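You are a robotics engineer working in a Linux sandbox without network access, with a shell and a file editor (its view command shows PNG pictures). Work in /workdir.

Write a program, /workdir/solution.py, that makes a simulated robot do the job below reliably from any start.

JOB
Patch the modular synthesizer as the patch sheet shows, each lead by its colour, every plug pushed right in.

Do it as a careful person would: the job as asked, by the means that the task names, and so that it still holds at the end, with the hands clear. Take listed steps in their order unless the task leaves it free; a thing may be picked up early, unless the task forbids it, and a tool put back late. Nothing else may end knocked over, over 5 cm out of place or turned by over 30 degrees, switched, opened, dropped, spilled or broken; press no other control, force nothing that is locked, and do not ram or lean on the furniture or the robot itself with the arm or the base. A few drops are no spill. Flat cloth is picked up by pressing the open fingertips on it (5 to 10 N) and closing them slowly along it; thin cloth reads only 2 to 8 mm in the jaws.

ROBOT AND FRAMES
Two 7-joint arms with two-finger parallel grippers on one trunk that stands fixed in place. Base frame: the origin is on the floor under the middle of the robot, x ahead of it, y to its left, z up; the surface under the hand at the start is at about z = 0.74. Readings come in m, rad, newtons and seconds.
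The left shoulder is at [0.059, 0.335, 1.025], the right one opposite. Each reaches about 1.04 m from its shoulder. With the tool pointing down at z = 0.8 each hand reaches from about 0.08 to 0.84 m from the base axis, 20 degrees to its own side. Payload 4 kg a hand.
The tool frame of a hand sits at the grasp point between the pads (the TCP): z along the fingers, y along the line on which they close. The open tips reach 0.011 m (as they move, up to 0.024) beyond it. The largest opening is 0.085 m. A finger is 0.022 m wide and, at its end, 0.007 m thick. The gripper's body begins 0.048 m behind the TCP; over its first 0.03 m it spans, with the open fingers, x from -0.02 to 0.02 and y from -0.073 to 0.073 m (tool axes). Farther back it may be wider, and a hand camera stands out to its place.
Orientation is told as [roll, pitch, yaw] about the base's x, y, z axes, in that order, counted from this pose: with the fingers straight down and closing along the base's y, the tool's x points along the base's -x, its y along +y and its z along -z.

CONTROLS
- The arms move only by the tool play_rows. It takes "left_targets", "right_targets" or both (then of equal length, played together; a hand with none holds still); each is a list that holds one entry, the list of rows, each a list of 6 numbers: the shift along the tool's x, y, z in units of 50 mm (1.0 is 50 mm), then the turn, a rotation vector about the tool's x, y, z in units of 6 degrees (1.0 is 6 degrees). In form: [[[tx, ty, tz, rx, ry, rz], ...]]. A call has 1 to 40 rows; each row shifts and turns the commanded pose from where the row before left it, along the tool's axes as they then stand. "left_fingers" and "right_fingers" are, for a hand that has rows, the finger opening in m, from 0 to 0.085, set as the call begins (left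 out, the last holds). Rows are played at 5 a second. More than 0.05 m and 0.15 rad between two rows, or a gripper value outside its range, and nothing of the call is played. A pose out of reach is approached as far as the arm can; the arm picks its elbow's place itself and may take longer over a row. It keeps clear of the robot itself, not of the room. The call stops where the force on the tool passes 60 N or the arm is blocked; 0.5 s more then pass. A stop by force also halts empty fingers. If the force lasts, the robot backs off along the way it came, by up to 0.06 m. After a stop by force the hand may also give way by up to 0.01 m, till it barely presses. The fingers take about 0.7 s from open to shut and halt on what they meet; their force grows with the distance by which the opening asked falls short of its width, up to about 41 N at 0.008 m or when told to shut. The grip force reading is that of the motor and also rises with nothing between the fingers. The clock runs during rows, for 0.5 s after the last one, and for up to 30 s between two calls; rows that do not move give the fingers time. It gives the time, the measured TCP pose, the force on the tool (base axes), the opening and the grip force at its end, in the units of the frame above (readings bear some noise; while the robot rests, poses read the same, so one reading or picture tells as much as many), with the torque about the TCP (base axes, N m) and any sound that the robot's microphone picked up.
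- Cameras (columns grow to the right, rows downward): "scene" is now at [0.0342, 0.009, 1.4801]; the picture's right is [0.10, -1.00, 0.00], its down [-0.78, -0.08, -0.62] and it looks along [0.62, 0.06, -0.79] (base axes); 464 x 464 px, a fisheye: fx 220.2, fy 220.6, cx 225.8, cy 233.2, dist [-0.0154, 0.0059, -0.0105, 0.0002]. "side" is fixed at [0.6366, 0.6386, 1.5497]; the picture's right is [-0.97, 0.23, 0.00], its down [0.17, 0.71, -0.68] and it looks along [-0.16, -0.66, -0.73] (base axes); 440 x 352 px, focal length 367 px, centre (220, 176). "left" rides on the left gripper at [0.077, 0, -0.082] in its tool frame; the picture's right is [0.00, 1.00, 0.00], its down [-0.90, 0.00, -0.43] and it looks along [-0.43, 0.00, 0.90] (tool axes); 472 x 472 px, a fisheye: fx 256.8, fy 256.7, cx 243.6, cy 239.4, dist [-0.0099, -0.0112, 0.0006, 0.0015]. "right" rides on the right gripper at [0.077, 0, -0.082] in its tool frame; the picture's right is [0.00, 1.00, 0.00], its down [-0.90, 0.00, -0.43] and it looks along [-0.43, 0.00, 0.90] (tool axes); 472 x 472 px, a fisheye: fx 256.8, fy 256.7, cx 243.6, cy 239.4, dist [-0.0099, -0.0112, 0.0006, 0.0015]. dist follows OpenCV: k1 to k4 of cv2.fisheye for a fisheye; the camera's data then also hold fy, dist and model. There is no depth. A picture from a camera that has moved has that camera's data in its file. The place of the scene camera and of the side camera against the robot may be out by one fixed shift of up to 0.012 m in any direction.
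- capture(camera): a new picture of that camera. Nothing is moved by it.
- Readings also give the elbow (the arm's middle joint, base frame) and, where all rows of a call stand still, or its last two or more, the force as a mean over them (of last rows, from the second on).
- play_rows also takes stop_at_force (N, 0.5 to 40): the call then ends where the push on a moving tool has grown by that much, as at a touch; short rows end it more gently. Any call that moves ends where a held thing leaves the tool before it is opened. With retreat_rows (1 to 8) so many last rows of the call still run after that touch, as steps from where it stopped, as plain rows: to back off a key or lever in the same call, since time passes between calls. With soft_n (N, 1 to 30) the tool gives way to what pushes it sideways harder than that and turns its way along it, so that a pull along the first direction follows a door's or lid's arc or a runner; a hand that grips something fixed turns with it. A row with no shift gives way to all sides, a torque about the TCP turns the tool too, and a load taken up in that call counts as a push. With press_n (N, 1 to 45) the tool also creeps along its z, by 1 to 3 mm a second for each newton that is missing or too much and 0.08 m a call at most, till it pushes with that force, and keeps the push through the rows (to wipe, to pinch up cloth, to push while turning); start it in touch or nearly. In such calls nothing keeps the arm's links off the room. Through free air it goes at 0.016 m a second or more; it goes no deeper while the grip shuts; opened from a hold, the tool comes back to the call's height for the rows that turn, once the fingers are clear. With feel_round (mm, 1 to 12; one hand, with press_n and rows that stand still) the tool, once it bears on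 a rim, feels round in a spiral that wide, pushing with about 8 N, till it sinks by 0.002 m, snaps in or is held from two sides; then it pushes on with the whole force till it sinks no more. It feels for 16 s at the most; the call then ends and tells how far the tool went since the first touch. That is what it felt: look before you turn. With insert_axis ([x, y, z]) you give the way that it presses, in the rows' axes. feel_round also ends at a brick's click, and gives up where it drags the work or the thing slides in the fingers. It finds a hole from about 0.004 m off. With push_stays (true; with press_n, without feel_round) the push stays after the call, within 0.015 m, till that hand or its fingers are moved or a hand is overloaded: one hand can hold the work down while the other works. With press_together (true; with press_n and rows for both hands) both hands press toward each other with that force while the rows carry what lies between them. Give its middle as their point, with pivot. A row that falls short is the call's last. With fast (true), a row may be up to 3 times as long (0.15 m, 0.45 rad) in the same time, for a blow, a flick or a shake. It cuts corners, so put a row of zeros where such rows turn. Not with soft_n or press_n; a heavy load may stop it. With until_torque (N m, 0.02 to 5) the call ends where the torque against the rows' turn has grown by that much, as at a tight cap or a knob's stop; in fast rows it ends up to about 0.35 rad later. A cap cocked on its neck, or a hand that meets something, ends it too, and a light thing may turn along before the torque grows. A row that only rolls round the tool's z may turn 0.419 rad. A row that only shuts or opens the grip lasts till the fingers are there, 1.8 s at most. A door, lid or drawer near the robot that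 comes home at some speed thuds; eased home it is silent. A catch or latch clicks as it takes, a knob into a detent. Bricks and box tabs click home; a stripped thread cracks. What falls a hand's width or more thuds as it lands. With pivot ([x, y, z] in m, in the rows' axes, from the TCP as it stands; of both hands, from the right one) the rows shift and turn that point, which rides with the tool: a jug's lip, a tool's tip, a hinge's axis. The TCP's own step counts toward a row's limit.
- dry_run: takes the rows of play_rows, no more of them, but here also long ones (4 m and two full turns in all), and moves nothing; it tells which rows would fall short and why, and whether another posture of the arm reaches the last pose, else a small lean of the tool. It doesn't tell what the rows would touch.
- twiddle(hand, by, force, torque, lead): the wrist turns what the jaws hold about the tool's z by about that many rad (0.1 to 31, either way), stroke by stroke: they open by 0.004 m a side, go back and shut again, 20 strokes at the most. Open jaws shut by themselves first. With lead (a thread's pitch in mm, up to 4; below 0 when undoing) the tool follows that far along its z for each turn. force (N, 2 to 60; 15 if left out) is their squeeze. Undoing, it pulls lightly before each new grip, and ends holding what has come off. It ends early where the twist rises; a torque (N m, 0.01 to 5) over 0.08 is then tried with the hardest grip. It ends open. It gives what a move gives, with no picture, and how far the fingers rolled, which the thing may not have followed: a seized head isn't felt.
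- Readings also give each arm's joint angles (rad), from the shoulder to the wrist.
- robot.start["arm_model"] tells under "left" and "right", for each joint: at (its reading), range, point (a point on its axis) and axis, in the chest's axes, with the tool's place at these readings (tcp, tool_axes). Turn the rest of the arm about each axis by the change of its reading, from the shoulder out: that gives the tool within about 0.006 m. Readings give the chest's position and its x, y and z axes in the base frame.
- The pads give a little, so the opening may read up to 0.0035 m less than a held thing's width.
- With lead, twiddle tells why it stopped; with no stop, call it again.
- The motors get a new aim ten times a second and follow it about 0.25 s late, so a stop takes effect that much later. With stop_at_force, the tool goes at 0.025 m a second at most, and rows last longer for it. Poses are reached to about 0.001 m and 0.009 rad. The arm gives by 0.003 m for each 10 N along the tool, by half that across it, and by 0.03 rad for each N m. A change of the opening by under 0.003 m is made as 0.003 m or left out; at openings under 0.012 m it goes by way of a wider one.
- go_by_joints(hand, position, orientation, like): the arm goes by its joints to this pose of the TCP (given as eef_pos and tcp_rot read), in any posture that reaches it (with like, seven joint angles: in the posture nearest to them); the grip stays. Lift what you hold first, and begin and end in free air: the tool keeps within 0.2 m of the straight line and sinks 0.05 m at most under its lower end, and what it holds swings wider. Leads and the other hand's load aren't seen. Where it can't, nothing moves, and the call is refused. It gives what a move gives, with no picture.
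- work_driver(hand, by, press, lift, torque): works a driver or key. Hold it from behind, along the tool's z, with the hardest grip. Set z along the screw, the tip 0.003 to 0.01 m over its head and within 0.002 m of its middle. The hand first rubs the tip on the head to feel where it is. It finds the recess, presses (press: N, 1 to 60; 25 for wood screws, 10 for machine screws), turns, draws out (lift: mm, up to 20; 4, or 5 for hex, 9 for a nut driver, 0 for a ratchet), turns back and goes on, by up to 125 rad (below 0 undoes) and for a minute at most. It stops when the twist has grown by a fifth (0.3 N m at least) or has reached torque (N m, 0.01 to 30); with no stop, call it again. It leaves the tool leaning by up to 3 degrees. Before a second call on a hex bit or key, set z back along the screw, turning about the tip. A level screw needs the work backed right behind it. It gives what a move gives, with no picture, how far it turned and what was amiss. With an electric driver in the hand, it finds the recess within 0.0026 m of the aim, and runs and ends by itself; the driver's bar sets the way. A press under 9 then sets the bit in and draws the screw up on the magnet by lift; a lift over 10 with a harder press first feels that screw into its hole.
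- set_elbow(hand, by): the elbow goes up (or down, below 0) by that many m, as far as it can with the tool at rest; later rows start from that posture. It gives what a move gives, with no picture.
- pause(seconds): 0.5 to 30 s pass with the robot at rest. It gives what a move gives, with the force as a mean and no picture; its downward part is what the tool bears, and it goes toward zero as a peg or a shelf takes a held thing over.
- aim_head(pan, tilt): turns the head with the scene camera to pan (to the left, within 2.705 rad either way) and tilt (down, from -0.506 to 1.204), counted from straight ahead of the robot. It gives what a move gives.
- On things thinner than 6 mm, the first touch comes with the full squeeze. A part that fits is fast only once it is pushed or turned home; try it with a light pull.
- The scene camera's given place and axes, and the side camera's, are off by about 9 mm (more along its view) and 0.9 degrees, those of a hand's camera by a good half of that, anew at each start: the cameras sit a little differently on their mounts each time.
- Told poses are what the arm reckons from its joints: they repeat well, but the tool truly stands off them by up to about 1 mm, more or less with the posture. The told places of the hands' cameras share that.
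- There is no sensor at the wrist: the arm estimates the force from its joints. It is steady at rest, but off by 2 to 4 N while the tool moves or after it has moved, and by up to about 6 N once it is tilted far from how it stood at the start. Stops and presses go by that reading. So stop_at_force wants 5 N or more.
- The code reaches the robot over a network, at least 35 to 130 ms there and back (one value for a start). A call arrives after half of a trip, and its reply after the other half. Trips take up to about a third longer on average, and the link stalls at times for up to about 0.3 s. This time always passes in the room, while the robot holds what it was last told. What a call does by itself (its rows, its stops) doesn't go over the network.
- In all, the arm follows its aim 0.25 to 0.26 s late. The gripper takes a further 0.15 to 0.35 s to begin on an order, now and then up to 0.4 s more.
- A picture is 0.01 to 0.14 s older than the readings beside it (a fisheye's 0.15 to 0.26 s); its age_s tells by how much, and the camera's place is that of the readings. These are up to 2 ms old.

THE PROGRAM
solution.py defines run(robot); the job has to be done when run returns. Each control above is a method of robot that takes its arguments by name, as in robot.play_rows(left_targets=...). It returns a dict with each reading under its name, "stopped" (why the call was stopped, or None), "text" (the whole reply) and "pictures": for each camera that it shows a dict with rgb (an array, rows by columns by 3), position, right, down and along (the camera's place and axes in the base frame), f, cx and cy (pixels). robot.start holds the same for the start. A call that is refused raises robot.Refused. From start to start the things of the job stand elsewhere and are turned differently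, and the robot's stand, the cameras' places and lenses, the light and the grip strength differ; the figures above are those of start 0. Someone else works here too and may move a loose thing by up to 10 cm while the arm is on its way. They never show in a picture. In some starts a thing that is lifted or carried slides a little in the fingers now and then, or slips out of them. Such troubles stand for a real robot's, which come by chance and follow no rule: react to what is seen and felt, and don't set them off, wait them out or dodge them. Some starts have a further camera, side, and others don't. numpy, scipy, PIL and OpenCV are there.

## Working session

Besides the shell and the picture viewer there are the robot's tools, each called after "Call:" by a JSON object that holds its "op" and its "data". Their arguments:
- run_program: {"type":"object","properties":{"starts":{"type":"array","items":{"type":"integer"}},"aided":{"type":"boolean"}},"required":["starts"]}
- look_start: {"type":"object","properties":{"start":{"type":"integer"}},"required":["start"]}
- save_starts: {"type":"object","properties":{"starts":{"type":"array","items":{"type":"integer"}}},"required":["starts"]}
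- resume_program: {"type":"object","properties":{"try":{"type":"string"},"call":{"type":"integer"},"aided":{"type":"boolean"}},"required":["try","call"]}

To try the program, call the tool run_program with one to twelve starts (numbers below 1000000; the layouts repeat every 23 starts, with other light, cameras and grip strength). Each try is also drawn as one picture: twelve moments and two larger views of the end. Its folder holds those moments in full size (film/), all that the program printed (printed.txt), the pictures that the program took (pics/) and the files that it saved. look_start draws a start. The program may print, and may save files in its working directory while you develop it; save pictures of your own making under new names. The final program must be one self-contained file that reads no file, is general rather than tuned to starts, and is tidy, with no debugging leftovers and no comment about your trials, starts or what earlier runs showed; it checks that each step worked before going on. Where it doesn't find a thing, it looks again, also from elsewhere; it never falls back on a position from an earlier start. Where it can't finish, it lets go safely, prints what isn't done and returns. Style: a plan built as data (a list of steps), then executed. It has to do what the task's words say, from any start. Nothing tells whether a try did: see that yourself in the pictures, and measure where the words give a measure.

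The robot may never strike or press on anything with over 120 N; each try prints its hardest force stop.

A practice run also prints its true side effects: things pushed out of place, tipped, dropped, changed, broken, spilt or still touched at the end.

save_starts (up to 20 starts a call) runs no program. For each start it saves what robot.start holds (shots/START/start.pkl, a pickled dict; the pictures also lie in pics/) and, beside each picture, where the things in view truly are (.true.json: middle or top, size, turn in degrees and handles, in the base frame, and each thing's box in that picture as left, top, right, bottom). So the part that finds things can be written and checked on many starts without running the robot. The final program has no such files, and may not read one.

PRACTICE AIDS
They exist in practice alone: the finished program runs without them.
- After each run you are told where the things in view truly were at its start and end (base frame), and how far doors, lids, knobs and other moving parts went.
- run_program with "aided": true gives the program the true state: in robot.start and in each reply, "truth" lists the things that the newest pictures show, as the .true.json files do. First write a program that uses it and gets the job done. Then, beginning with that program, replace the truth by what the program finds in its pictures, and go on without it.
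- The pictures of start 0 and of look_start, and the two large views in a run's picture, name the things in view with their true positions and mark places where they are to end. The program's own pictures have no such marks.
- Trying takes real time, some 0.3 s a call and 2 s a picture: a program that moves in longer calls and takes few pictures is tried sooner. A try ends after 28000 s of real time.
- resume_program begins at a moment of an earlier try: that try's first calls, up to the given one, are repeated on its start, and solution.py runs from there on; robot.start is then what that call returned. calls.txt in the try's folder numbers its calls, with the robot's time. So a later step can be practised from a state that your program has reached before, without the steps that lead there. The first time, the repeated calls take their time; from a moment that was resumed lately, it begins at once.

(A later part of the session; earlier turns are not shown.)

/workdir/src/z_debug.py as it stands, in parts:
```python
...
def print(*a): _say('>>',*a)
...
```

Call:
{"op": "run_program", "data": {"starts": [0,1,3,5,7,21], "aided": true}}

```text
start 0: the program ran to its end; ended at 1105 s after 642 calls; force stops 0; side effects: none; picture: runs/015_start0/film.png
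truly, at the start (base frame, m): yellow patch lead middle [0.436, 0.32, 0.742]; yellow patch plug middle [0.546, 0.339, 0.746], turned -94.0 degrees; yellow patch plug middle [0.541, 0.285, 0.746], turned -94.0 degrees; green patch lead middle [0.528, 0.168, 0.743]; green patch plug middle [0.632, 0.206, 0.746], turned -84.0 degrees; green patch plug middle [0.638, 0.153, 0.746], turned -84.0 degrees; red patch lead middle [0.468, 0.091, 0.743]; red patch plug middle [0.579, 0.095, 0.746], turned -101.0 degrees; red patch plug middle [0.568, 0.043, 0.746], turned -103.0 degrees; white patch lead middle [0.557, 0.026, 0.744]; white patch plug middle [0.659, 0.082, 0.746], turned -74.0 degrees; white patch plug middle [0.661, 0.028, 0.746], turned -73.0 degrees; blue patch lead middle [0.558, -0.048, 0.744]; blue patch plug middle [0.661, -0.032, 0.746], turned -96.0 degrees; blue patch plug middle [0.668, -0.085, 0.746], turned -97.0 degrees; orange patch lead middle [0.591, -0.342, 0.743]
truly, at the end (base frame, m): yellow patch lead middle [0.595, 0.212, 0.793]; yellow patch plug middle [0.654, 0.146, 0.753], turned 151.0 degrees; yellow patch plug middle [0.69, 0.2, 0.848], turned -90.0 degrees; green patch lead middle [0.52, -0.067, 0.745]; green patch plug middle [0.614, -0.062, 0.751], turned -90.0 degrees; green patch plug middle [0.614, -0.006, 0.747], turned -57.0 degrees; red patch lead middle [0.664, 0.115, 0.849]; red patch plug middle [0.69, 0.17, 0.848], turned -90.0 degrees; red patch plug middle [0.655, 0.201, 0.802], turned 61.0 degrees; white patch lead middle [0.583, -0.083, 0.746]; white patch plug middle [0.61, -0.191, 0.748], turned 30.0 degrees; white patch plug middle [0.649, -0.104, 0.748], turned 180.0 degrees; blue patch lead middle [0.596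, 0.031, 0.777]; blue patch plug middle [0.69, 0.11, 0.848], turned -90.0 degrees; blue patch plug middle [0.684, -0.078, 0.746], turned -116.0 degrees; orange patch lead middle [0.506, -0.076, 0.747]
seated 3 real 1496

start 1: the program ran to its end; ended at 714 s after 442 calls; force stops 1, the hardest at 60 N; side effects: none; picture: runs/015_start1/film.png
truly, at the start (base frame, m): yellow patch lead middle [0.497, 0.359, 0.743]; yellow patch plug middle [0.606, 0.339, 0.746], turned -114.0 degrees; yellow patch plug middle [0.584, 0.29, 0.746], turned -114.0 degrees; green patch lead middle [0.53, 0.166, 0.744]; green patch plug middle [0.626, 0.223, 0.746], turned -74.0 degrees; green patch plug middle [0.638, 0.173, 0.746], turned -73.0 degrees; red patch lead middle [0.533, 0.094, 0.744]; red patch plug middle [0.638, 0.126, 0.746], turned -85.0 degrees; red patch plug middle [0.642, 0.072, 0.746], turned -87.0 degrees; white patch lead middle [0.518, -0.094, 0.743]; white patch plug middle [0.604, -0.024, 0.746], turned -65.0 degrees; white patch plug middle [0.627, -0.073, 0.746], turned -65.0 degrees; blue patch lead middle [0.497, -0.178, 0.743]; blue patch plug middle [0.598, -0.133, 0.746], turned -80.0 degrees; blue patch plug middle [0.608, -0.186, 0.746], turned -80.0 degrees; orange patch lead middle [0.555, -0.322, 0.743]
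truly, at the end (base frame, m): yellow patch lead middle [0.579, 0.218, 0.836]; yellow patch plug middle [0.603, 0.197, 0.765], turned 179.0 degrees; yellow patch plug middle [0.69, 0.2, 0.848], turned -90.0 degrees; green patch lead middle [0.648, 0.109, 0.839]; green patch plug middle [0.691, -0.052, 0.855], turned -146.0 degrees; green patch plug middle [0.667, 0.216, 0.766], turned -134.0 degrees; red patch lead middle [0.622, 0.059, 0.821]; red patch plug middle [0.538, 0.093, 0.755], turned -81.0 degrees; red patch plug middle [0.654, 0.038, 0.749], turned -75.0 degrees; white patch lead middle [0.608, -0.14, 0.797]; white patch plug middle [0.69, -0.16, 0.848], turned 51.0 degrees; white patch plug middle [0.69, -0.13, 0.848], turned -90.0 degrees; blue patch lead middle [0.63, 0.019, 0.779]; blue patch plug middle [0.69, 0.05, 0.848], turned -90.0 degrees; blue patch plug middle [0.523, 0.032, 0.748], turned -171.0 degrees; orange patch lead middle [0.589, -0.114, 0.798]
seated 6 real 932

start 3: the program ran to its end; ended at 1125 s after 652 calls; force stops 0; side effects: none; picture: runs/015_start3/film.png
truly, at the start (base frame, m): yellow patch lead middle [0.469, 0.332, 0.743]; yellow patch plug middle [0.575, 0.361, 0.746], turned -87.0 degrees; yellow patch plug middle [0.579, 0.307, 0.746], turned -88.0 degrees; green patch lead middle [0.479, 0.243, 0.743]; green patch plug middle [0.59, 0.245, 0.746], turned -101.0 degrees; green patch plug middle [0.577, 0.193, 0.746], turned -105.0 degrees; red patch lead middle [0.445, 0.085, 0.743]; red patch plug middle [0.545, 0.135, 0.746], turned -78.0 degrees; red patch plug middle [0.556, 0.082, 0.746], turned -78.0 degrees; white patch lead middle [0.479, 0.0, 0.743]; white patch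 plug middle [0.582, 0.039, 0.746], turned -83.0 degrees; white patch plug middle [0.588, -0.015, 0.746], turned -83.0 degrees; blue patch lead middle [0.419, -0.086, 0.743]; blue patch plug middle [0.53, -0.08, 0.746], turned -101.0 degrees; blue patch plug middle [0.521, -0.133, 0.746], turned -101.0 degrees; orange patch lead middle [0.543, -0.288, 0.743]
truly, at the end (base frame, m): yellow patch lead middle [0.521, 0.068, 0.797]; yellow patch plug middle [0.64, 0.04, 0.848], turned -90.0 degrees; yellow patch plug middle [0.554, 0.18, 0.747], turned -105.0 degrees; green patch lead middle [0.57, 0.009, 0.798]; green patch plug middle [0.64, 0.07, 0.848], turned -90.0 degrees; green patch plug middle [0.64, -0.02, 0.848], turned 90.0 degrees; red patch lead middle [0.611, 0.078, 0.828]; red patch plug middle [0.64, 0.22, 0.848], turned -89.0 degrees; red patch plug middle [0.571, 0.006, 0.756], turned -91.0 degrees; white patch lead middle [0.543, 0.023, 0.745]; white patch plug middle [0.55, -0.077, 0.749], turned -173.0 degrees; white patch plug middle [0.616, -0.05, 0.746], turned -125.0 degrees; blue patch lead middle [0.545, 0.064, 0.768]; blue patch plug middle [0.64, 0.1, 0.848], turned -90.0 degrees; blue patch plug middle [0.626, -0.009, 0.747], turned -84.0 degrees; orange patch lead middle [0.558, -0.075, 0.787]
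seated 6 real 1529

start 5: the program ran to its end; ended at 1035 s after 628 calls; force stops 0; side effects: patch orange a is still touched; picture: runs/015_start5/film.png
truly, at the start (base frame, m): yellow patch lead middle [0.465, 0.355, 0.743]; yellow patch plug middle [0.562, 0.41, 0.746], turned -75.0 degrees; yellow patch plug middle [0.576, 0.358, 0.746], turned -75.0 degrees; green patch lead middle [0.409, 0.237, 0.743]; green patch plug middle [0.517, 0.265, 0.746], turned -90.0 degrees; green patch plug middle [0.517, 0.211, 0.746], turned -90.0 degrees; red patch lead middle [0.458, 0.099, 0.743]; red patch plug middle [0.561, 0.138, 0.746], turned -82.0 degrees; red patch plug middle [0.569, 0.085, 0.746], turned -82.0 degrees; white patch lead middle [0.453, 0.019, 0.743]; white patch plug middle [0.563, 0.035, 0.746], turned -97.0 degrees; white patch plug middle [0.557, -0.019, 0.746], turned -97.0 degrees; blue patch lead middle [0.407, -0.064, 0.743]; blue patch plug middle [0.518, -0.064, 0.746], turned -104.0 degrees; blue patch plug middle [0.505, -0.116, 0.746], turned -104.0 degrees; orange patch lead middle [0.432, -0.239, 0.743]
truly, at the end (base frame, m): yellow patch lead middle [0.544, 0.101, 0.806]; yellow patch plug middle [0.54, 0.214, 0.757], turned 168.0 degrees; yellow patch plug middle [0.64, 0.04, 0.848], turned -90.0 degrees; green patch lead middle [0.462, -0.034, 0.745]; green patch plug middle [0.557, -0.02, 0.747], turned -94.0 degrees; green patch plug middle [0.535, 0.043, 0.746], turned -39.0 degrees; red patch lead middle [0.468, 0.188, 0.744]; red patch plug middle [0.563, 0.218, 0.746], turned -76.0 degrees; red patch plug middle [0.564, 0.241, 0.747], turned -58.0 degrees; white patch lead middle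 [0.478, -0.132, 0.743]; white patch plug middle [0.556, -0.103, 0.751], turned -107.0 degrees; white patch plug middle [0.594, -0.099, 0.746], turned -62.0 degrees; blue patch lead middle [0.563, 0.143, 0.799]; blue patch plug middle [0.64, 0.1, 0.848], turned -90.0 degrees; blue patch plug middle [0.639, 0.16, 0.848], turned -103.0 degrees; orange patch lead middle [0.44, 0.505, 0.913]
seated 3 real 1326

start 7: the program ran to its end; ended at 956 s after 568 calls; force stops 0; side effects: none; picture: runs/015_start7/film.png
truly, at the start (base frame, m): yellow patch lead middle [0.453, 0.34, 0.744]; yellow patch plug middle [0.548, 0.398, 0.746], turned -70.0 degrees; yellow patch plug middle [0.564, 0.347, 0.746], turned -72.0 degrees; green patch lead middle [0.5, 0.276, 0.743]; green patch plug middle [0.609, 0.262, 0.746], turned -112.0 degrees; green patch plug middle [0.59, 0.212, 0.746], turned -112.0 degrees; red patch lead middle [0.488, 0.099, 0.743]; red patch plug middle [0.594, 0.133, 0.746], turned -86.0 degrees; red patch plug middle [0.597, 0.079, 0.746], turned -86.0 degrees; white patch lead middle [0.538, -0.007, 0.743]; white patch plug middle [0.64, 0.023, 0.746], turned -80.0 degrees; white patch plug middle [0.65, -0.03, 0.746], turned -80.0 degrees; blue patch lead middle [0.434, -0.045, 0.742]; blue patch plug middle [0.545, -0.057, 0.746], turned -110.0 degrees; blue patch plug middle [0.526, -0.107, 0.746], turned -110.0 degrees; orange patch lead middle [0.493, -0.259, 0.743]
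truly, at the end (base frame, m): yellow patch lead middle [0.654, 0.299, 0.781]; yellow patch plug middle [0.638, 0.208, 0.749], turned 81.0 degrees; yellow patch plug middle [0.69, 0.25, 0.848], turned -90.0 degrees; green patch lead middle [0.595, 0.063, 0.778]; green patch plug middle [0.592, -0.046, 0.748], turned -74.0 degrees; green patch plug middle [0.69, 0.07, 0.848], turned -90.0 degrees; red patch lead middle [0.661, 0.193, 0.768]; red patch plug middle [0.69, 0.22, 0.848], turned -90.0 degrees; red patch plug middle [0.673, 0.297, 0.746], turned 162.0 degrees; white patch lead middle [0.508, -0.091, 0.743]; white patch plug middle [0.607, -0.085, 0.746], turned -93.0 degrees; white patch plug middle [0.621, -0.129, 0.746], turned -92.0 degrees; blue patch lead middle [0.436, -0.032, 0.756]; blue patch plug middle [0.527, 0.024, 0.747], turned 19.0 degrees; blue patch plug middle [0.516, 0.036, 0.746], turned 88.0 degrees; orange patch lead middle [0.531, -0.089, 0.753]
seated 3 real 1199

start 21: the program ran to its end; ended at 724 s after 448 calls; force stops 0; side effects: none; picture: runs/015_start21/film.png
truly, at the start (base frame, m): yellow patch lead middle [0.197, 0.678, 0.743]; yellow patch plug middle [0.299, 0.724, 0.746], turned -80.0 degrees; yellow patch plug middle [0.308, 0.671, 0.746], turned -80.0 degrees; green patch lead middle [0.31, 0.552, 0.743]; green patch plug middle [0.365, 0.648, 0.746], turned -44.0 degrees; green patch plug middle [0.404, 0.61, 0.746], turned -44.0 degrees; red patch lead middle [0.435, 0.41, 0.743]; red patch plug middle [0.451, 0.52, 0.746], turned -23.0 degrees; red patch plug middle [0.501, 0.499, 0.746], turned -23.0 degrees; white patch lead middle [0.575, 0.365, 0.743]; white patch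 plug middle [0.581, 0.475, 0.746], turned -17.0 degrees; white patch plug middle [0.633, 0.459, 0.746], turned -17.0 degrees; blue patch lead middle [0.5, 0.263, 0.743]; blue patch plug middle [0.575, 0.344, 0.746], turned -57.0 degrees; blue patch plug middle [0.605, 0.299, 0.746], turned -57.0 degrees; orange patch lead middle [0.78, 0.243, 0.743]
truly, at the end (base frame, m): yellow patch lead middle [0.355, 0.594, 0.834]; yellow patch plug middle [0.39, 0.597, 0.76], turned -149.0 degrees; yellow patch plug middle [0.452, 0.665, 0.848], turned -45.0 degrees; green patch lead middle [0.601, 0.429, 0.77]; green patch plug middle [0.643, 0.474, 0.848], turned -45.0 degrees; green patch plug middle [0.559, 0.529, 0.748], turned 37.0 degrees; red patch lead middle [0.41, 0.582, 0.774]; red patch plug middle [0.474, 0.643, 0.848], turned -45.0 degrees; red patch plug middle [0.424, 0.683, 0.746], turned -10.0 degrees; white patch lead middle [0.632, 0.374, 0.795]; white patch plug middle [0.685, 0.431, 0.848], turned -45.0 degrees; white patch plug middle [0.707, 0.41, 0.848], turned -45.0 degrees; blue patch lead middle [0.476, 0.531, 0.802]; blue patch plug middle [0.516, 0.601, 0.848], turned 167.0 degrees; blue patch plug middle [0.558, 0.559, 0.848], turned -45.0 degrees; orange patch lead middle [0.582, 0.386, 0.755]
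seated 7 real 931
```

```bash
cd /workdir; cat > lg.py <<'E'
import sys,re
# compact log: lg.py run [from to]
L=open(f'runs/{sys.argv[1]}/log.txt').read().splitlines(); a,b=(map(int,sys.argv[2:4]) if len(sys.argv)>3 else (0,9999))
for l in L:
    m=re.match(r'\[\d+s c(\d+)\]',l)
    if m and a<=int(m[1])<=b:
        l=re.sub(r'stopped in row (\d+) \(\w+ hand\): ',r'stop r\1 ',l).replace('the force on the tool changed by as much as was asked; the commanded pose is now the measured one','force').replace('; the commanded pose is now the measured one','').replace(' pitch ',' p').replace(' yaw ',' y').replace(' tilt ',' t')
        print(re.sub(' +',' ',l)[:260])
E
python lg.py 015_start21 17 260
```

```text
[44s c18] find red [18] (-116.8,77.1,6.0) y22.8 p-0.0 ov 0.88 | (-96.0,27.0,6.0) y22.4 p-0.0 ov 0.86 TRUE (-118.2,79.3,4.6) y22 t0 | (-97.8,29.0,4.6) y22 t0
[48s c22] find red [22, 20] (-96.7,27.1,7.6) y22.4 p-2.2 ov 0.85 | (-117.6,77.0,7.8) y22.9 p-2.6 ov 0.85 TRUE (-118.2,79.3,4.6) y22 t0 | (-97.8,29.0,4.6) y22 t0
[48s c22] pick left red lean 22.0 cost 0.5 q [-0.5 0.5 -0.4 1.7 -2.7 -0.8 -1. ]
[57s c27] gripped 0.012 tool err [ 0.8 -0.6 -0.3]
[59s c29] held red delta (-0.3,-1.2,-1.9) y0.0 p-9.3 ov 0.80 expected (-108.6,22.3,34.9) y22.0 p-2.1 TRUE (-118.2,79.3,4.6) y22 t0 | (-109.1,23.4,32.6) y22 t0
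[62s c31] held red delta (-0.6,-1.2,-2.6) y0.0 p-11.6 ov 0.73 expected (-49.9,150.4,139.9) y0.2 p-0.2 TRUE (-90.9,104.2,6.6) y-35 t5 | (-50.2,150.7,136.6) y-0 t2
[66s c33] play_rows stop r6 the force on the tool changed by as much as was asked; the commanded pose now lies on the row's line {}
[66s c33] push gap 14.3 False off [-14.3 0.2 1.3] [-2.7, -0.1, 1.2]
[69s c34] play_rows stop r3 it sank and bears again, or is held from two sides {}
[71s c35] play_rows stop r5 the force on the tool changed by as much as was asked; the commanded pose now lies on the row's line {}
[71s c35] push gap 6.6 False off [-6.6 0. -0.7] [-4.1, -2.0, 1.7]
[72s c36] >> the red plug stopped 7 mm short
[80s c41] find red [41] (-99.6,149.4,6.0) y-0.5 p-0.0 ov 0.84 | (-96.3,99.0,6.0) y-46.9 p0.0 ov 0.83 TRUE (-97.6,100.4,4.6) y-48 t0 | (-100.4,150.2,5.6) y-0 t3
[84s c45] find red [45, 43] (-95.9,98.4,6.4) y-47.2 p-0.7 ov 0.86 | (-100.0,148.2,8.8) y0.2 p-0.4 ov 0.85 TRUE (-97.6,100.4,4.6) y-48 t0 | (-100.4,150.2,5.6) y-0 t3
[84s c45] pick left red lean 16.0 cost 1.4 q [-0.9 0.4 -0.5 1.9 -2.7 -0.7 -0.6]
[95s c50] gripped 0.012 tool err [ 0.2 -0.6 0.4]
[97s c52] held red delta (-0.9,-0.9,-2.4) y0.0 p-9.5 ov 0.83 expected (-102.1,105.0,35.2) y-47.1 p-1.1 TRUE (-104.0,106.7,32.6) y-47 t0 | (-103.3,151.7,9.6) y-3 t22
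[100s c54] held red delta (-1.3,-1.2,-2.7) y0.0 p-14.0 ov 0.78 expected (-49.2,150.1,139.5) y-0.1 p-0.0 TRUE (-51.6,150.8,137.6) y-1 t1 | (-90.4,160.4,16.6) y99 t44
[105s c57] play_rows {'heard': 'snap'}
[106s c58] push gap -1.2 True off [1. 0.5 0.6] [-4.4, -0.9, 1.2]
[109s c61] >> Step(action='plug in', colour='red', jack=2) True
[111s c63] find red [63] (-35.6,191.1,6.0) y8.3 p-0.0 ov 0.70 TRUE (-14.9,150.6,106.6) y-0 t0 | (-35.3,186.6,11.6) y115 t27
[116s c67] find red [67, 65] (-38.3,186.4,15.6) y19.2 p20.8 ov 0.82 TRUE (-14.9,150.6,106.6) y-0 t0 | (-35.3,186.6,11.6) y115 t27
[116s c67] >> the red plug lies where it cannot be gripped
[118s c69] find red [69] (-35.5,191.0,6.0) y8.9 p-0.0 ov 0.71 | (-51.8,186.7,6.0) y-166.8 p0.1 ov 0.55 TRUE (-14.9,150.6,106.6) y-0 t0 | (-35.3,186.6,11.6) y115 t27
[122s c73] find red [73, 71] (-39.0,186.0,16.5) y19.2 p20.7 ov 0.81 TRUE (-14.9,150.6,106.6) y-0 t0 | (-35.3,186.6,11.6) y115 t27
[122s c73] >> the red plug lies where it cannot be gripped
[126s c75] find red [75] (-35.4,191.2,6.0) y9.1 p-0.0 ov 0.68 | (-53.4,186.0,6.0) y-165.4 p0.1 ov 0.55 TRUE (-14.9,150.6,106.6) y-0 t0 | (-35.3,186.6,11.6) y115 t27
[130s c79] find red [79, 77] (-38.8,186.0,16.6) y19.2 p20.4 ov 0.81 TRUE (-14.9,150.6,106.6) y-0 t0 | (-35.3,186.6,11.6) y115 t27
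[130s c79] >> the red plug lies where it cannot be gripped
[130s c79] >> Step(action='plug in', colour='red', jack=0) False
[134s c81] find blue [81] (-166.0,-186.2,6.0) y-11.9 p-0.0 ov 0.85 | (-154.7,-133.1,6.0) y-11.5 p-0.0 ov 0.83 TRUE (-155.7,-131.3,4.6) y-12 t1 | (-166.5,-184.3,4.6) y-12 t0
[137s c85] find blue [85, 83] (-155.2,-132.9,6.6) y-11.6 p-1.1 ov 0.84 | (-166.4,-186.0,6.8) y-12.0 p-2.8 ov 0.83 TRUE (-155.7,-131.3,4.6) y-12 t1 | (-166.5,-184.3,4.6) y-12 t0
[137s c85] pick left blue lean 22.0 cost 0.3 q [-0. 0.7 -0.5 1.4 -2.6 -1.1 -1.4]
[146s c90] gripped 0.012 tool err [-0.1 -0.9 1. ]
[148s c92] held blue delta (-0.4,-0.9,-2.9) y0.0 p-7.7 ov 0.80 expected (-178.4,-182.8,33.5) y-11.9 p-2.9 TRUE (-155.0,-132.0,4.6) y-11 t0 | (-178.5,-182.1,30.6) y-12 t0
[152s c94] held blue delta (-6.3,-0.7,-3.4) y0.0 p-20.4 ov 0.66 expected (-49.7,30.1,139.7) y-0.1 p-0.1 TRUE (-123.8,-111.0,4.6) y-82 t0 | (-50.6,30.5,135.6) y-0 t-1
[155s c96] play_rows stop r6 the force on the tool changed by as much as was asked; the commanded pose now lies on the row's line {}
[155s c96] push gap 14.3 False off [-14.3 0.2 0.4] [-3.0, -0.6, 1.7]
[159s c97] play_rows stop r3 it sank and bears again, or is held from two sides {'heard': 'snap'}
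[162s c99] push gap 0.9 False off [-1.3 0.3 -1.5] [-2.7, -1.0, 1.4]
[165s c102] >> Step(action='plug in', colour='blue', jack=6) True
[168s c104] find blue [104] (-122.1,-110.9,6.0) y-87.6 p-0.0 ov 0.80 TRUE (-121.9,-109.6,4.6) y-93 t0 | (-15.2,31.8,106.6) y-0 t-1
[171s c108] find blue [108, 106] (-121.1,-111.3,4.8) y-86.9 p1.6 ov 0.85 TRUE (-121.9,-109.6,4.6) y-93 t0 | (-15.2,31.8,106.6) y-0 t-1
[171s c108] pick left blue lean 22.0 cost 1.5 q [-0.4 0.7 -0.5 1.5 -2.6 -0.9 -1.1]
[182s c113] gripped 0.012 tool err [ 0.1 -0.8 -0.1]
[184s c115] held blue delta (-0.2,-1.3,-0.6) y0.0 p-9.2 ov 0.84 expected (-122.0,-100.7,33.0) y-87.0 p1.4 TRUE (-122.0,-103.3,32.6) y91 t0 | (-15.2,31.8,106.6) y-0 t-1
[189s c117] held blue delta (-1.5,-1.4,-0.9) y0.0 p-17.4 ov 0.80 expected (-51.0,90.4,140.2) y0.2 p-0.0 TRUE (-50.3,93.8,139.6) y-99 t-1 | (-15.9,31.1,106.6) y-0 t0
[193s c119] play_rows {'heard': 'snap'}
[194s c120] push gap -1.0 True off [ 0.6 0.9 -2.2] [-3.6, -2.0, 0.7]
[197s c123] >> Step(action='plug in', colour='blue', jack=4) True
[200s c125] find white [125] (-36.5,-94.6,6.0) y31.2 p-0.0 ov 0.78 | (-58.7,-44.0,6.0) y30.4 p-0.0 ov 0.71 TRUE (-58.3,-44.9,4.6) y28 t0 | (-36.5,-95.2,4.6) y30 t0
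[204s c129] find white [129, 127] (-36.6,-97.0,8.2) y30.3 p-1.8 ov 0.84 | (-58.3,-46.9,8.8) y28.3 p-2.8 ov 0.84 TRUE (-58.3,-44.9,4.6) y28 t0 | (-36.5,-95.2,4.6) y30 t0
[204s c129] pick left white lean 28.0 cost 1.9 q [-0.4 0.6 -0.4 1.6 -2.7 -0.8 -1. ]
[216s c134] gripped 0.012 tool err [0.1 0.1 0.2]
[218s c136] held white delta (0.6,-0.4,-9.0) y0.0 p-3.5 ov 0.50 expected (-49.1,-104.6,34.3) y30.2 p-1.7 TRUE (-58.3,-44.9,4.6) y28 t0 | (-47.8,-103.7,30.6) y30 t0
[221s c138] held white delta (4.4,-1.7,8.9) y0.0 p19.4 ov 0.46 expected (-51.1,-180.6,139.6) y0.1 p-0.2 TRUE (-58.7,-41.8,6.6) y39 t0 | (-49.8,-180.2,135.6) y-0 t1
[225s c141] play_rows stop r6 the force on the tool changed by as much as was asked; the commanded pose now lies on the row's line {}
[225s c141] push gap 17.6 False off [-17.6 -1.9 0.8] [-3.1, -0.2, 0.2]
[229s c142] play_rows stop r3 it sank and bears again, or is held from two sides {}
[230s c143] play_rows stop r5 the force on the tool changed by as much as was asked; the commanded pose now lies on the row's line {'heard': 'snap'}
[230s c143] push gap 3.4 True off [-3.4 -0. -1.1] [2.4, 2.0, -2.4]
[234s c146] >> Step(action='plug in', colour='white', jack=13) True
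[236s c148] find white [148] (-57.5,-42.6,6.0) y42.9 p-0.0 ov 0.82 | (-115.2,-442.7,6.0) y-3.7 p-0.0 ov 0.56 TRUE (-57.9,-44.0,6.6) y43 t0 | (-15.9,-178.9,106.6) y1 t0
[240s c152] find white [152, 150] (-57.7,-45.7,9.9) y43.4 p-0.5 ov 0.87 TRUE (-57.9,-44.0,6.6) y43 t0 | (-15.9,-178.9,106.6) y1 t0
[240s c152] pick left white lean 22.0 cost 0.9 q [-0.5 0.5 -0.4 1.8 -2.7 -0.8 -1. ]
[250s c157] >> the fingers closed to 16.8 mm, not on the white plug alone
[255s c160] find white [160] (-27.5,-235.3,6.0) y-10.3 p-0.0 ov 0.71 | (-44.5,-231.6,6.0) y166.4 p0.0 ov 0.61 | (-61.4,-226.9,6.0) y162.7 p0.0 ov 0.58 TRUE (-88.2,-245.2,191.6) y2 t8 | (-15.9,-178.9,106.6) y1 t0
[259s c164] find white [164, 162] TRUE (-38.5,-186.0,140.6) y1 t8 | (-15.9,-178.9,106.6) y1 t0
[259s c164] >> the white plug is not where it was
[268s c169] find white [169] (-99.6,-202.6,6.0) y-37.7 p0.0 ov 0.84 TRUE (-104.3,-202.4,17.6) y-44 t-9 | (-15.9,-178.9,106.6) y-0 t-1
[272s c173] find white [173, 171] (-102.7,-204.7,17.6) y-40.0 p-6.9 ov 0.83 TRUE (-104.3,-202.4,17.6) y-44 t-9 | (-15.9,-178.9,106.6) y-0 t-1
[272s c173] pick left white lean 22.0 cost 1.0 q [-0.2 0.7 -0.3 1.4 -2.6 -1. -1.1]
[283s c178] gripped 0.0125 tool err [ 0.2 0.2 -0.2]
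[284s c180] held white delta (0.8,-2.3,-8.0) y0.0 p10.6 ov 0.39 expected (-114.0,-195.5,43.9) y-40.0 p-7.2 TRUE (-115.7,-193.9,42.6) y-41 t-9 | (-15.9,-178.9,106.6) y-0 t-1
[287s c182] held white delta (-1.6,-0.5,-12.1) y0.0 p-2.8 ov 0.46 expected (-49.6,-148.7,139.9) y-0.0 p0.1 TRUE (-50.4,-148.4,138.6) y-1 t-2 | (-15.9,-178.9,106.6) y-0 t-1
[293s c186] play_rows {'heard': 'snap'}
[294s c187] push gap 0.8 True off [-1.2 0.5 -1.1] [-4.1, -0.1, -1.4]
[297s c190] >> Step(action='plug in', colour='white', jack=12) True
[300s c192] find green [192] (-86.4,229.9,6.0) y1.5 p-0.0 ov 0.86 | (-85.4,175.8,6.0) y1.2 p-0.0 ov 0.85 TRUE (-88.2,231.4,4.6) y1 t0 | (-87.6,176.9,4.6) y1 t0
[304s c196] find green [196, 194] (-87.1,230.0,6.8) y1.5 p-3.5 ov 0.85 | (-85.6,175.8,6.0) y1.6 p-2.8 ov 0.84 TRUE (-88.2,231.4,4.6) y1 t0 | (-87.6,176.9,4.6) y1 t0
[304s c196] pick left green lean 10.0 cost 1.4 q [-1.4 0.4 -0.6 2. -2.8 -0.6 -0.2]
[313s c201] gripped 0.012 tool err [ 0.5 0.6 -0.8]
[314s c203] held green delta (-1.0,-0.9,-0.5) y-0.0 p-11.8 ov 0.84 expected (-94.2,229.3,35.9) y1.7 p-3.6 TRUE (-96.0,229.3,34.6) y2 t0 | (-87.6,176.9,4.6) y1 t0
[319s c205] held green delta (-2.4,-1.3,-0.3) y-0.0 p-13.8 ov 0.87 expected (-50.0,1.0,140.6) y-0.2 p0.1 TRUE (-51.4,1.5,139.6) y-0 t4 | (-74.0,160.7,4.6) y-120 t0
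[322s c207] play_rows stop r8 the force on the tool changed by as much as was asked; the commanded pose now lies on the row's line {}
[322s c207] push gap 7.6 False off [-7.6 0.1 1.3] [-1.5, -1.9, 0.9]
[324s c208] >> the green plug stopped 8 mm short
[332s c213] find green [213] (-96.4,-1.0,6.0) y-38.1 p-0.0 ov 0.83 | (-97.5,145.3,6.0) y43.6 p-0.0 ov 0.75 TRUE (-98.2,-0.3,4.6) y-38 t1 | (-100.5,146.3,4.6) y44 t0
[336s c217] find green [217, 215] (-99.5,145.0,8.0) y46.3 p-3.9 ov 0.78 TRUE (-98.2,-0.3,4.6) y-38 t1 | (-100.5,146.3,4.6) y44 t0
[336s c217] pick left green lean 22.0 cost 1.0 q [-0.8 0.4 -0.4 1.9 -2.7 -0.7 -0.7]
[347s c222] gripped 0.012 tool err [ 0.5 -0.8 0.1]
[349s c224] held green delta (0.6,-1.7,-1.2) y-0.0 p1.1 ov 0.83 expected (-108.5,136.4,34.8) y46.1 p-3.8 TRUE (-99.7,1.0,5.6) y-35 t4 | (-108.2,137.1,31.6) y46 t0
[352s c226] held green delta (-2.7,-0.8,-2.8) y0.0 p-16.4 ov 0.89 expected (-50.4,0.0,139.9) y-0.0 p-0.2 TRUE (-109.9,2.4,18.6) y-120 t50 | (-49.3,0.8,136.6) y-0 t4
[356s c228] play_rows stop r7 the force on the tool changed by as much as was asked; the commanded pose now lies on the row's line {}
[356s c228] push gap 16.0 False off [-16. -0.8 -1.3] [-1.4, -0.8, -2.0]
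[365s c229] play_rows stop r3 it sank and bears again, or is held from two sides {}
[367s c230] play_rows stop r4 the force on the tool changed by as much as was asked; the commanded pose now lies on the row's line {}
[367s c230] push gap 10.1 False off [-10.1 0.7 -0.6] [-3.8, -1.0, 0.0]
[368s c231] >> the green plug stopped 10 mm short
[377s c236] find green [236] (-90.6,-31.3,6.0) y-9.9 p-0.0 ov 0.85 | (-96.4,-2.9,6.0) y2.0 p0.0 ov 0.85 TRUE (-93.2,-29.7,4.6) y-10 t2 | (-99.5,-1.3,4.6) y3 t2
[382s c240] find green [240, 238] (-93.5,-30.8,8.9) y-10.4 p-2.1 ov 0.85 | (-99.6,-2.3,8.9) y2.5 p-2.3 ov 0.85 TRUE (-93.2,-29.7,4.6) y-10 t2 | (-99.5,-1.3,4.6) y3 t2
[382s c240] pick left green lean 22.0 cost 0.2 q [-0.5 0.6 -0.5 1.7 -2.6 -0.8 -1.1]
[392s c245] gripped 0.012 tool err [ 0.2 -0.2 -0.1]
[393s c247] held green delta (-0.5,-1.1,-2.7) y-0.0 p-9.1 ov 0.81 expected (-112.3,-2.4,36.4) y2.5 p-2.7 TRUE (-105.2,-30.4,8.6) y-11 t18 | (-111.5,-2.0,32.6) y3 t0
[396s c249] held green delta (-2.7,-0.8,-2.9) y0.0 p-15.8 ov 0.89 expected (-49.1,-0.3,139.1) y0.3 p0.1 TRUE (-89.5,-44.0,16.6) y-102 t42 | (-48.6,0.1,134.6) y-0 t3
[401s c253] play_rows stop r6 the force on the tool changed by as much as was asked; the commanded pose now lies on the row's line {}
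[401s c253] push gap 16.8 False off [-16.8 -0.9 -0.4] [-2.2, -0.1, 1.1]
[407s c254] play_rows stop r3 it sank and bears again, or is held from two sides {}
[409s c255] play_rows stop r5 the force on the tool changed by as much as was asked; the commanded pose now lies on the row's line {}
[409s c255] push gap 8.2 False off [-8.2 -0. -1.2] [-1.4, 0.4, -1.3]
[410s c256] >> the green plug stopped 8 mm short
[417s c259] >> Step(action='plug in', colour='green', jack=7) False
```

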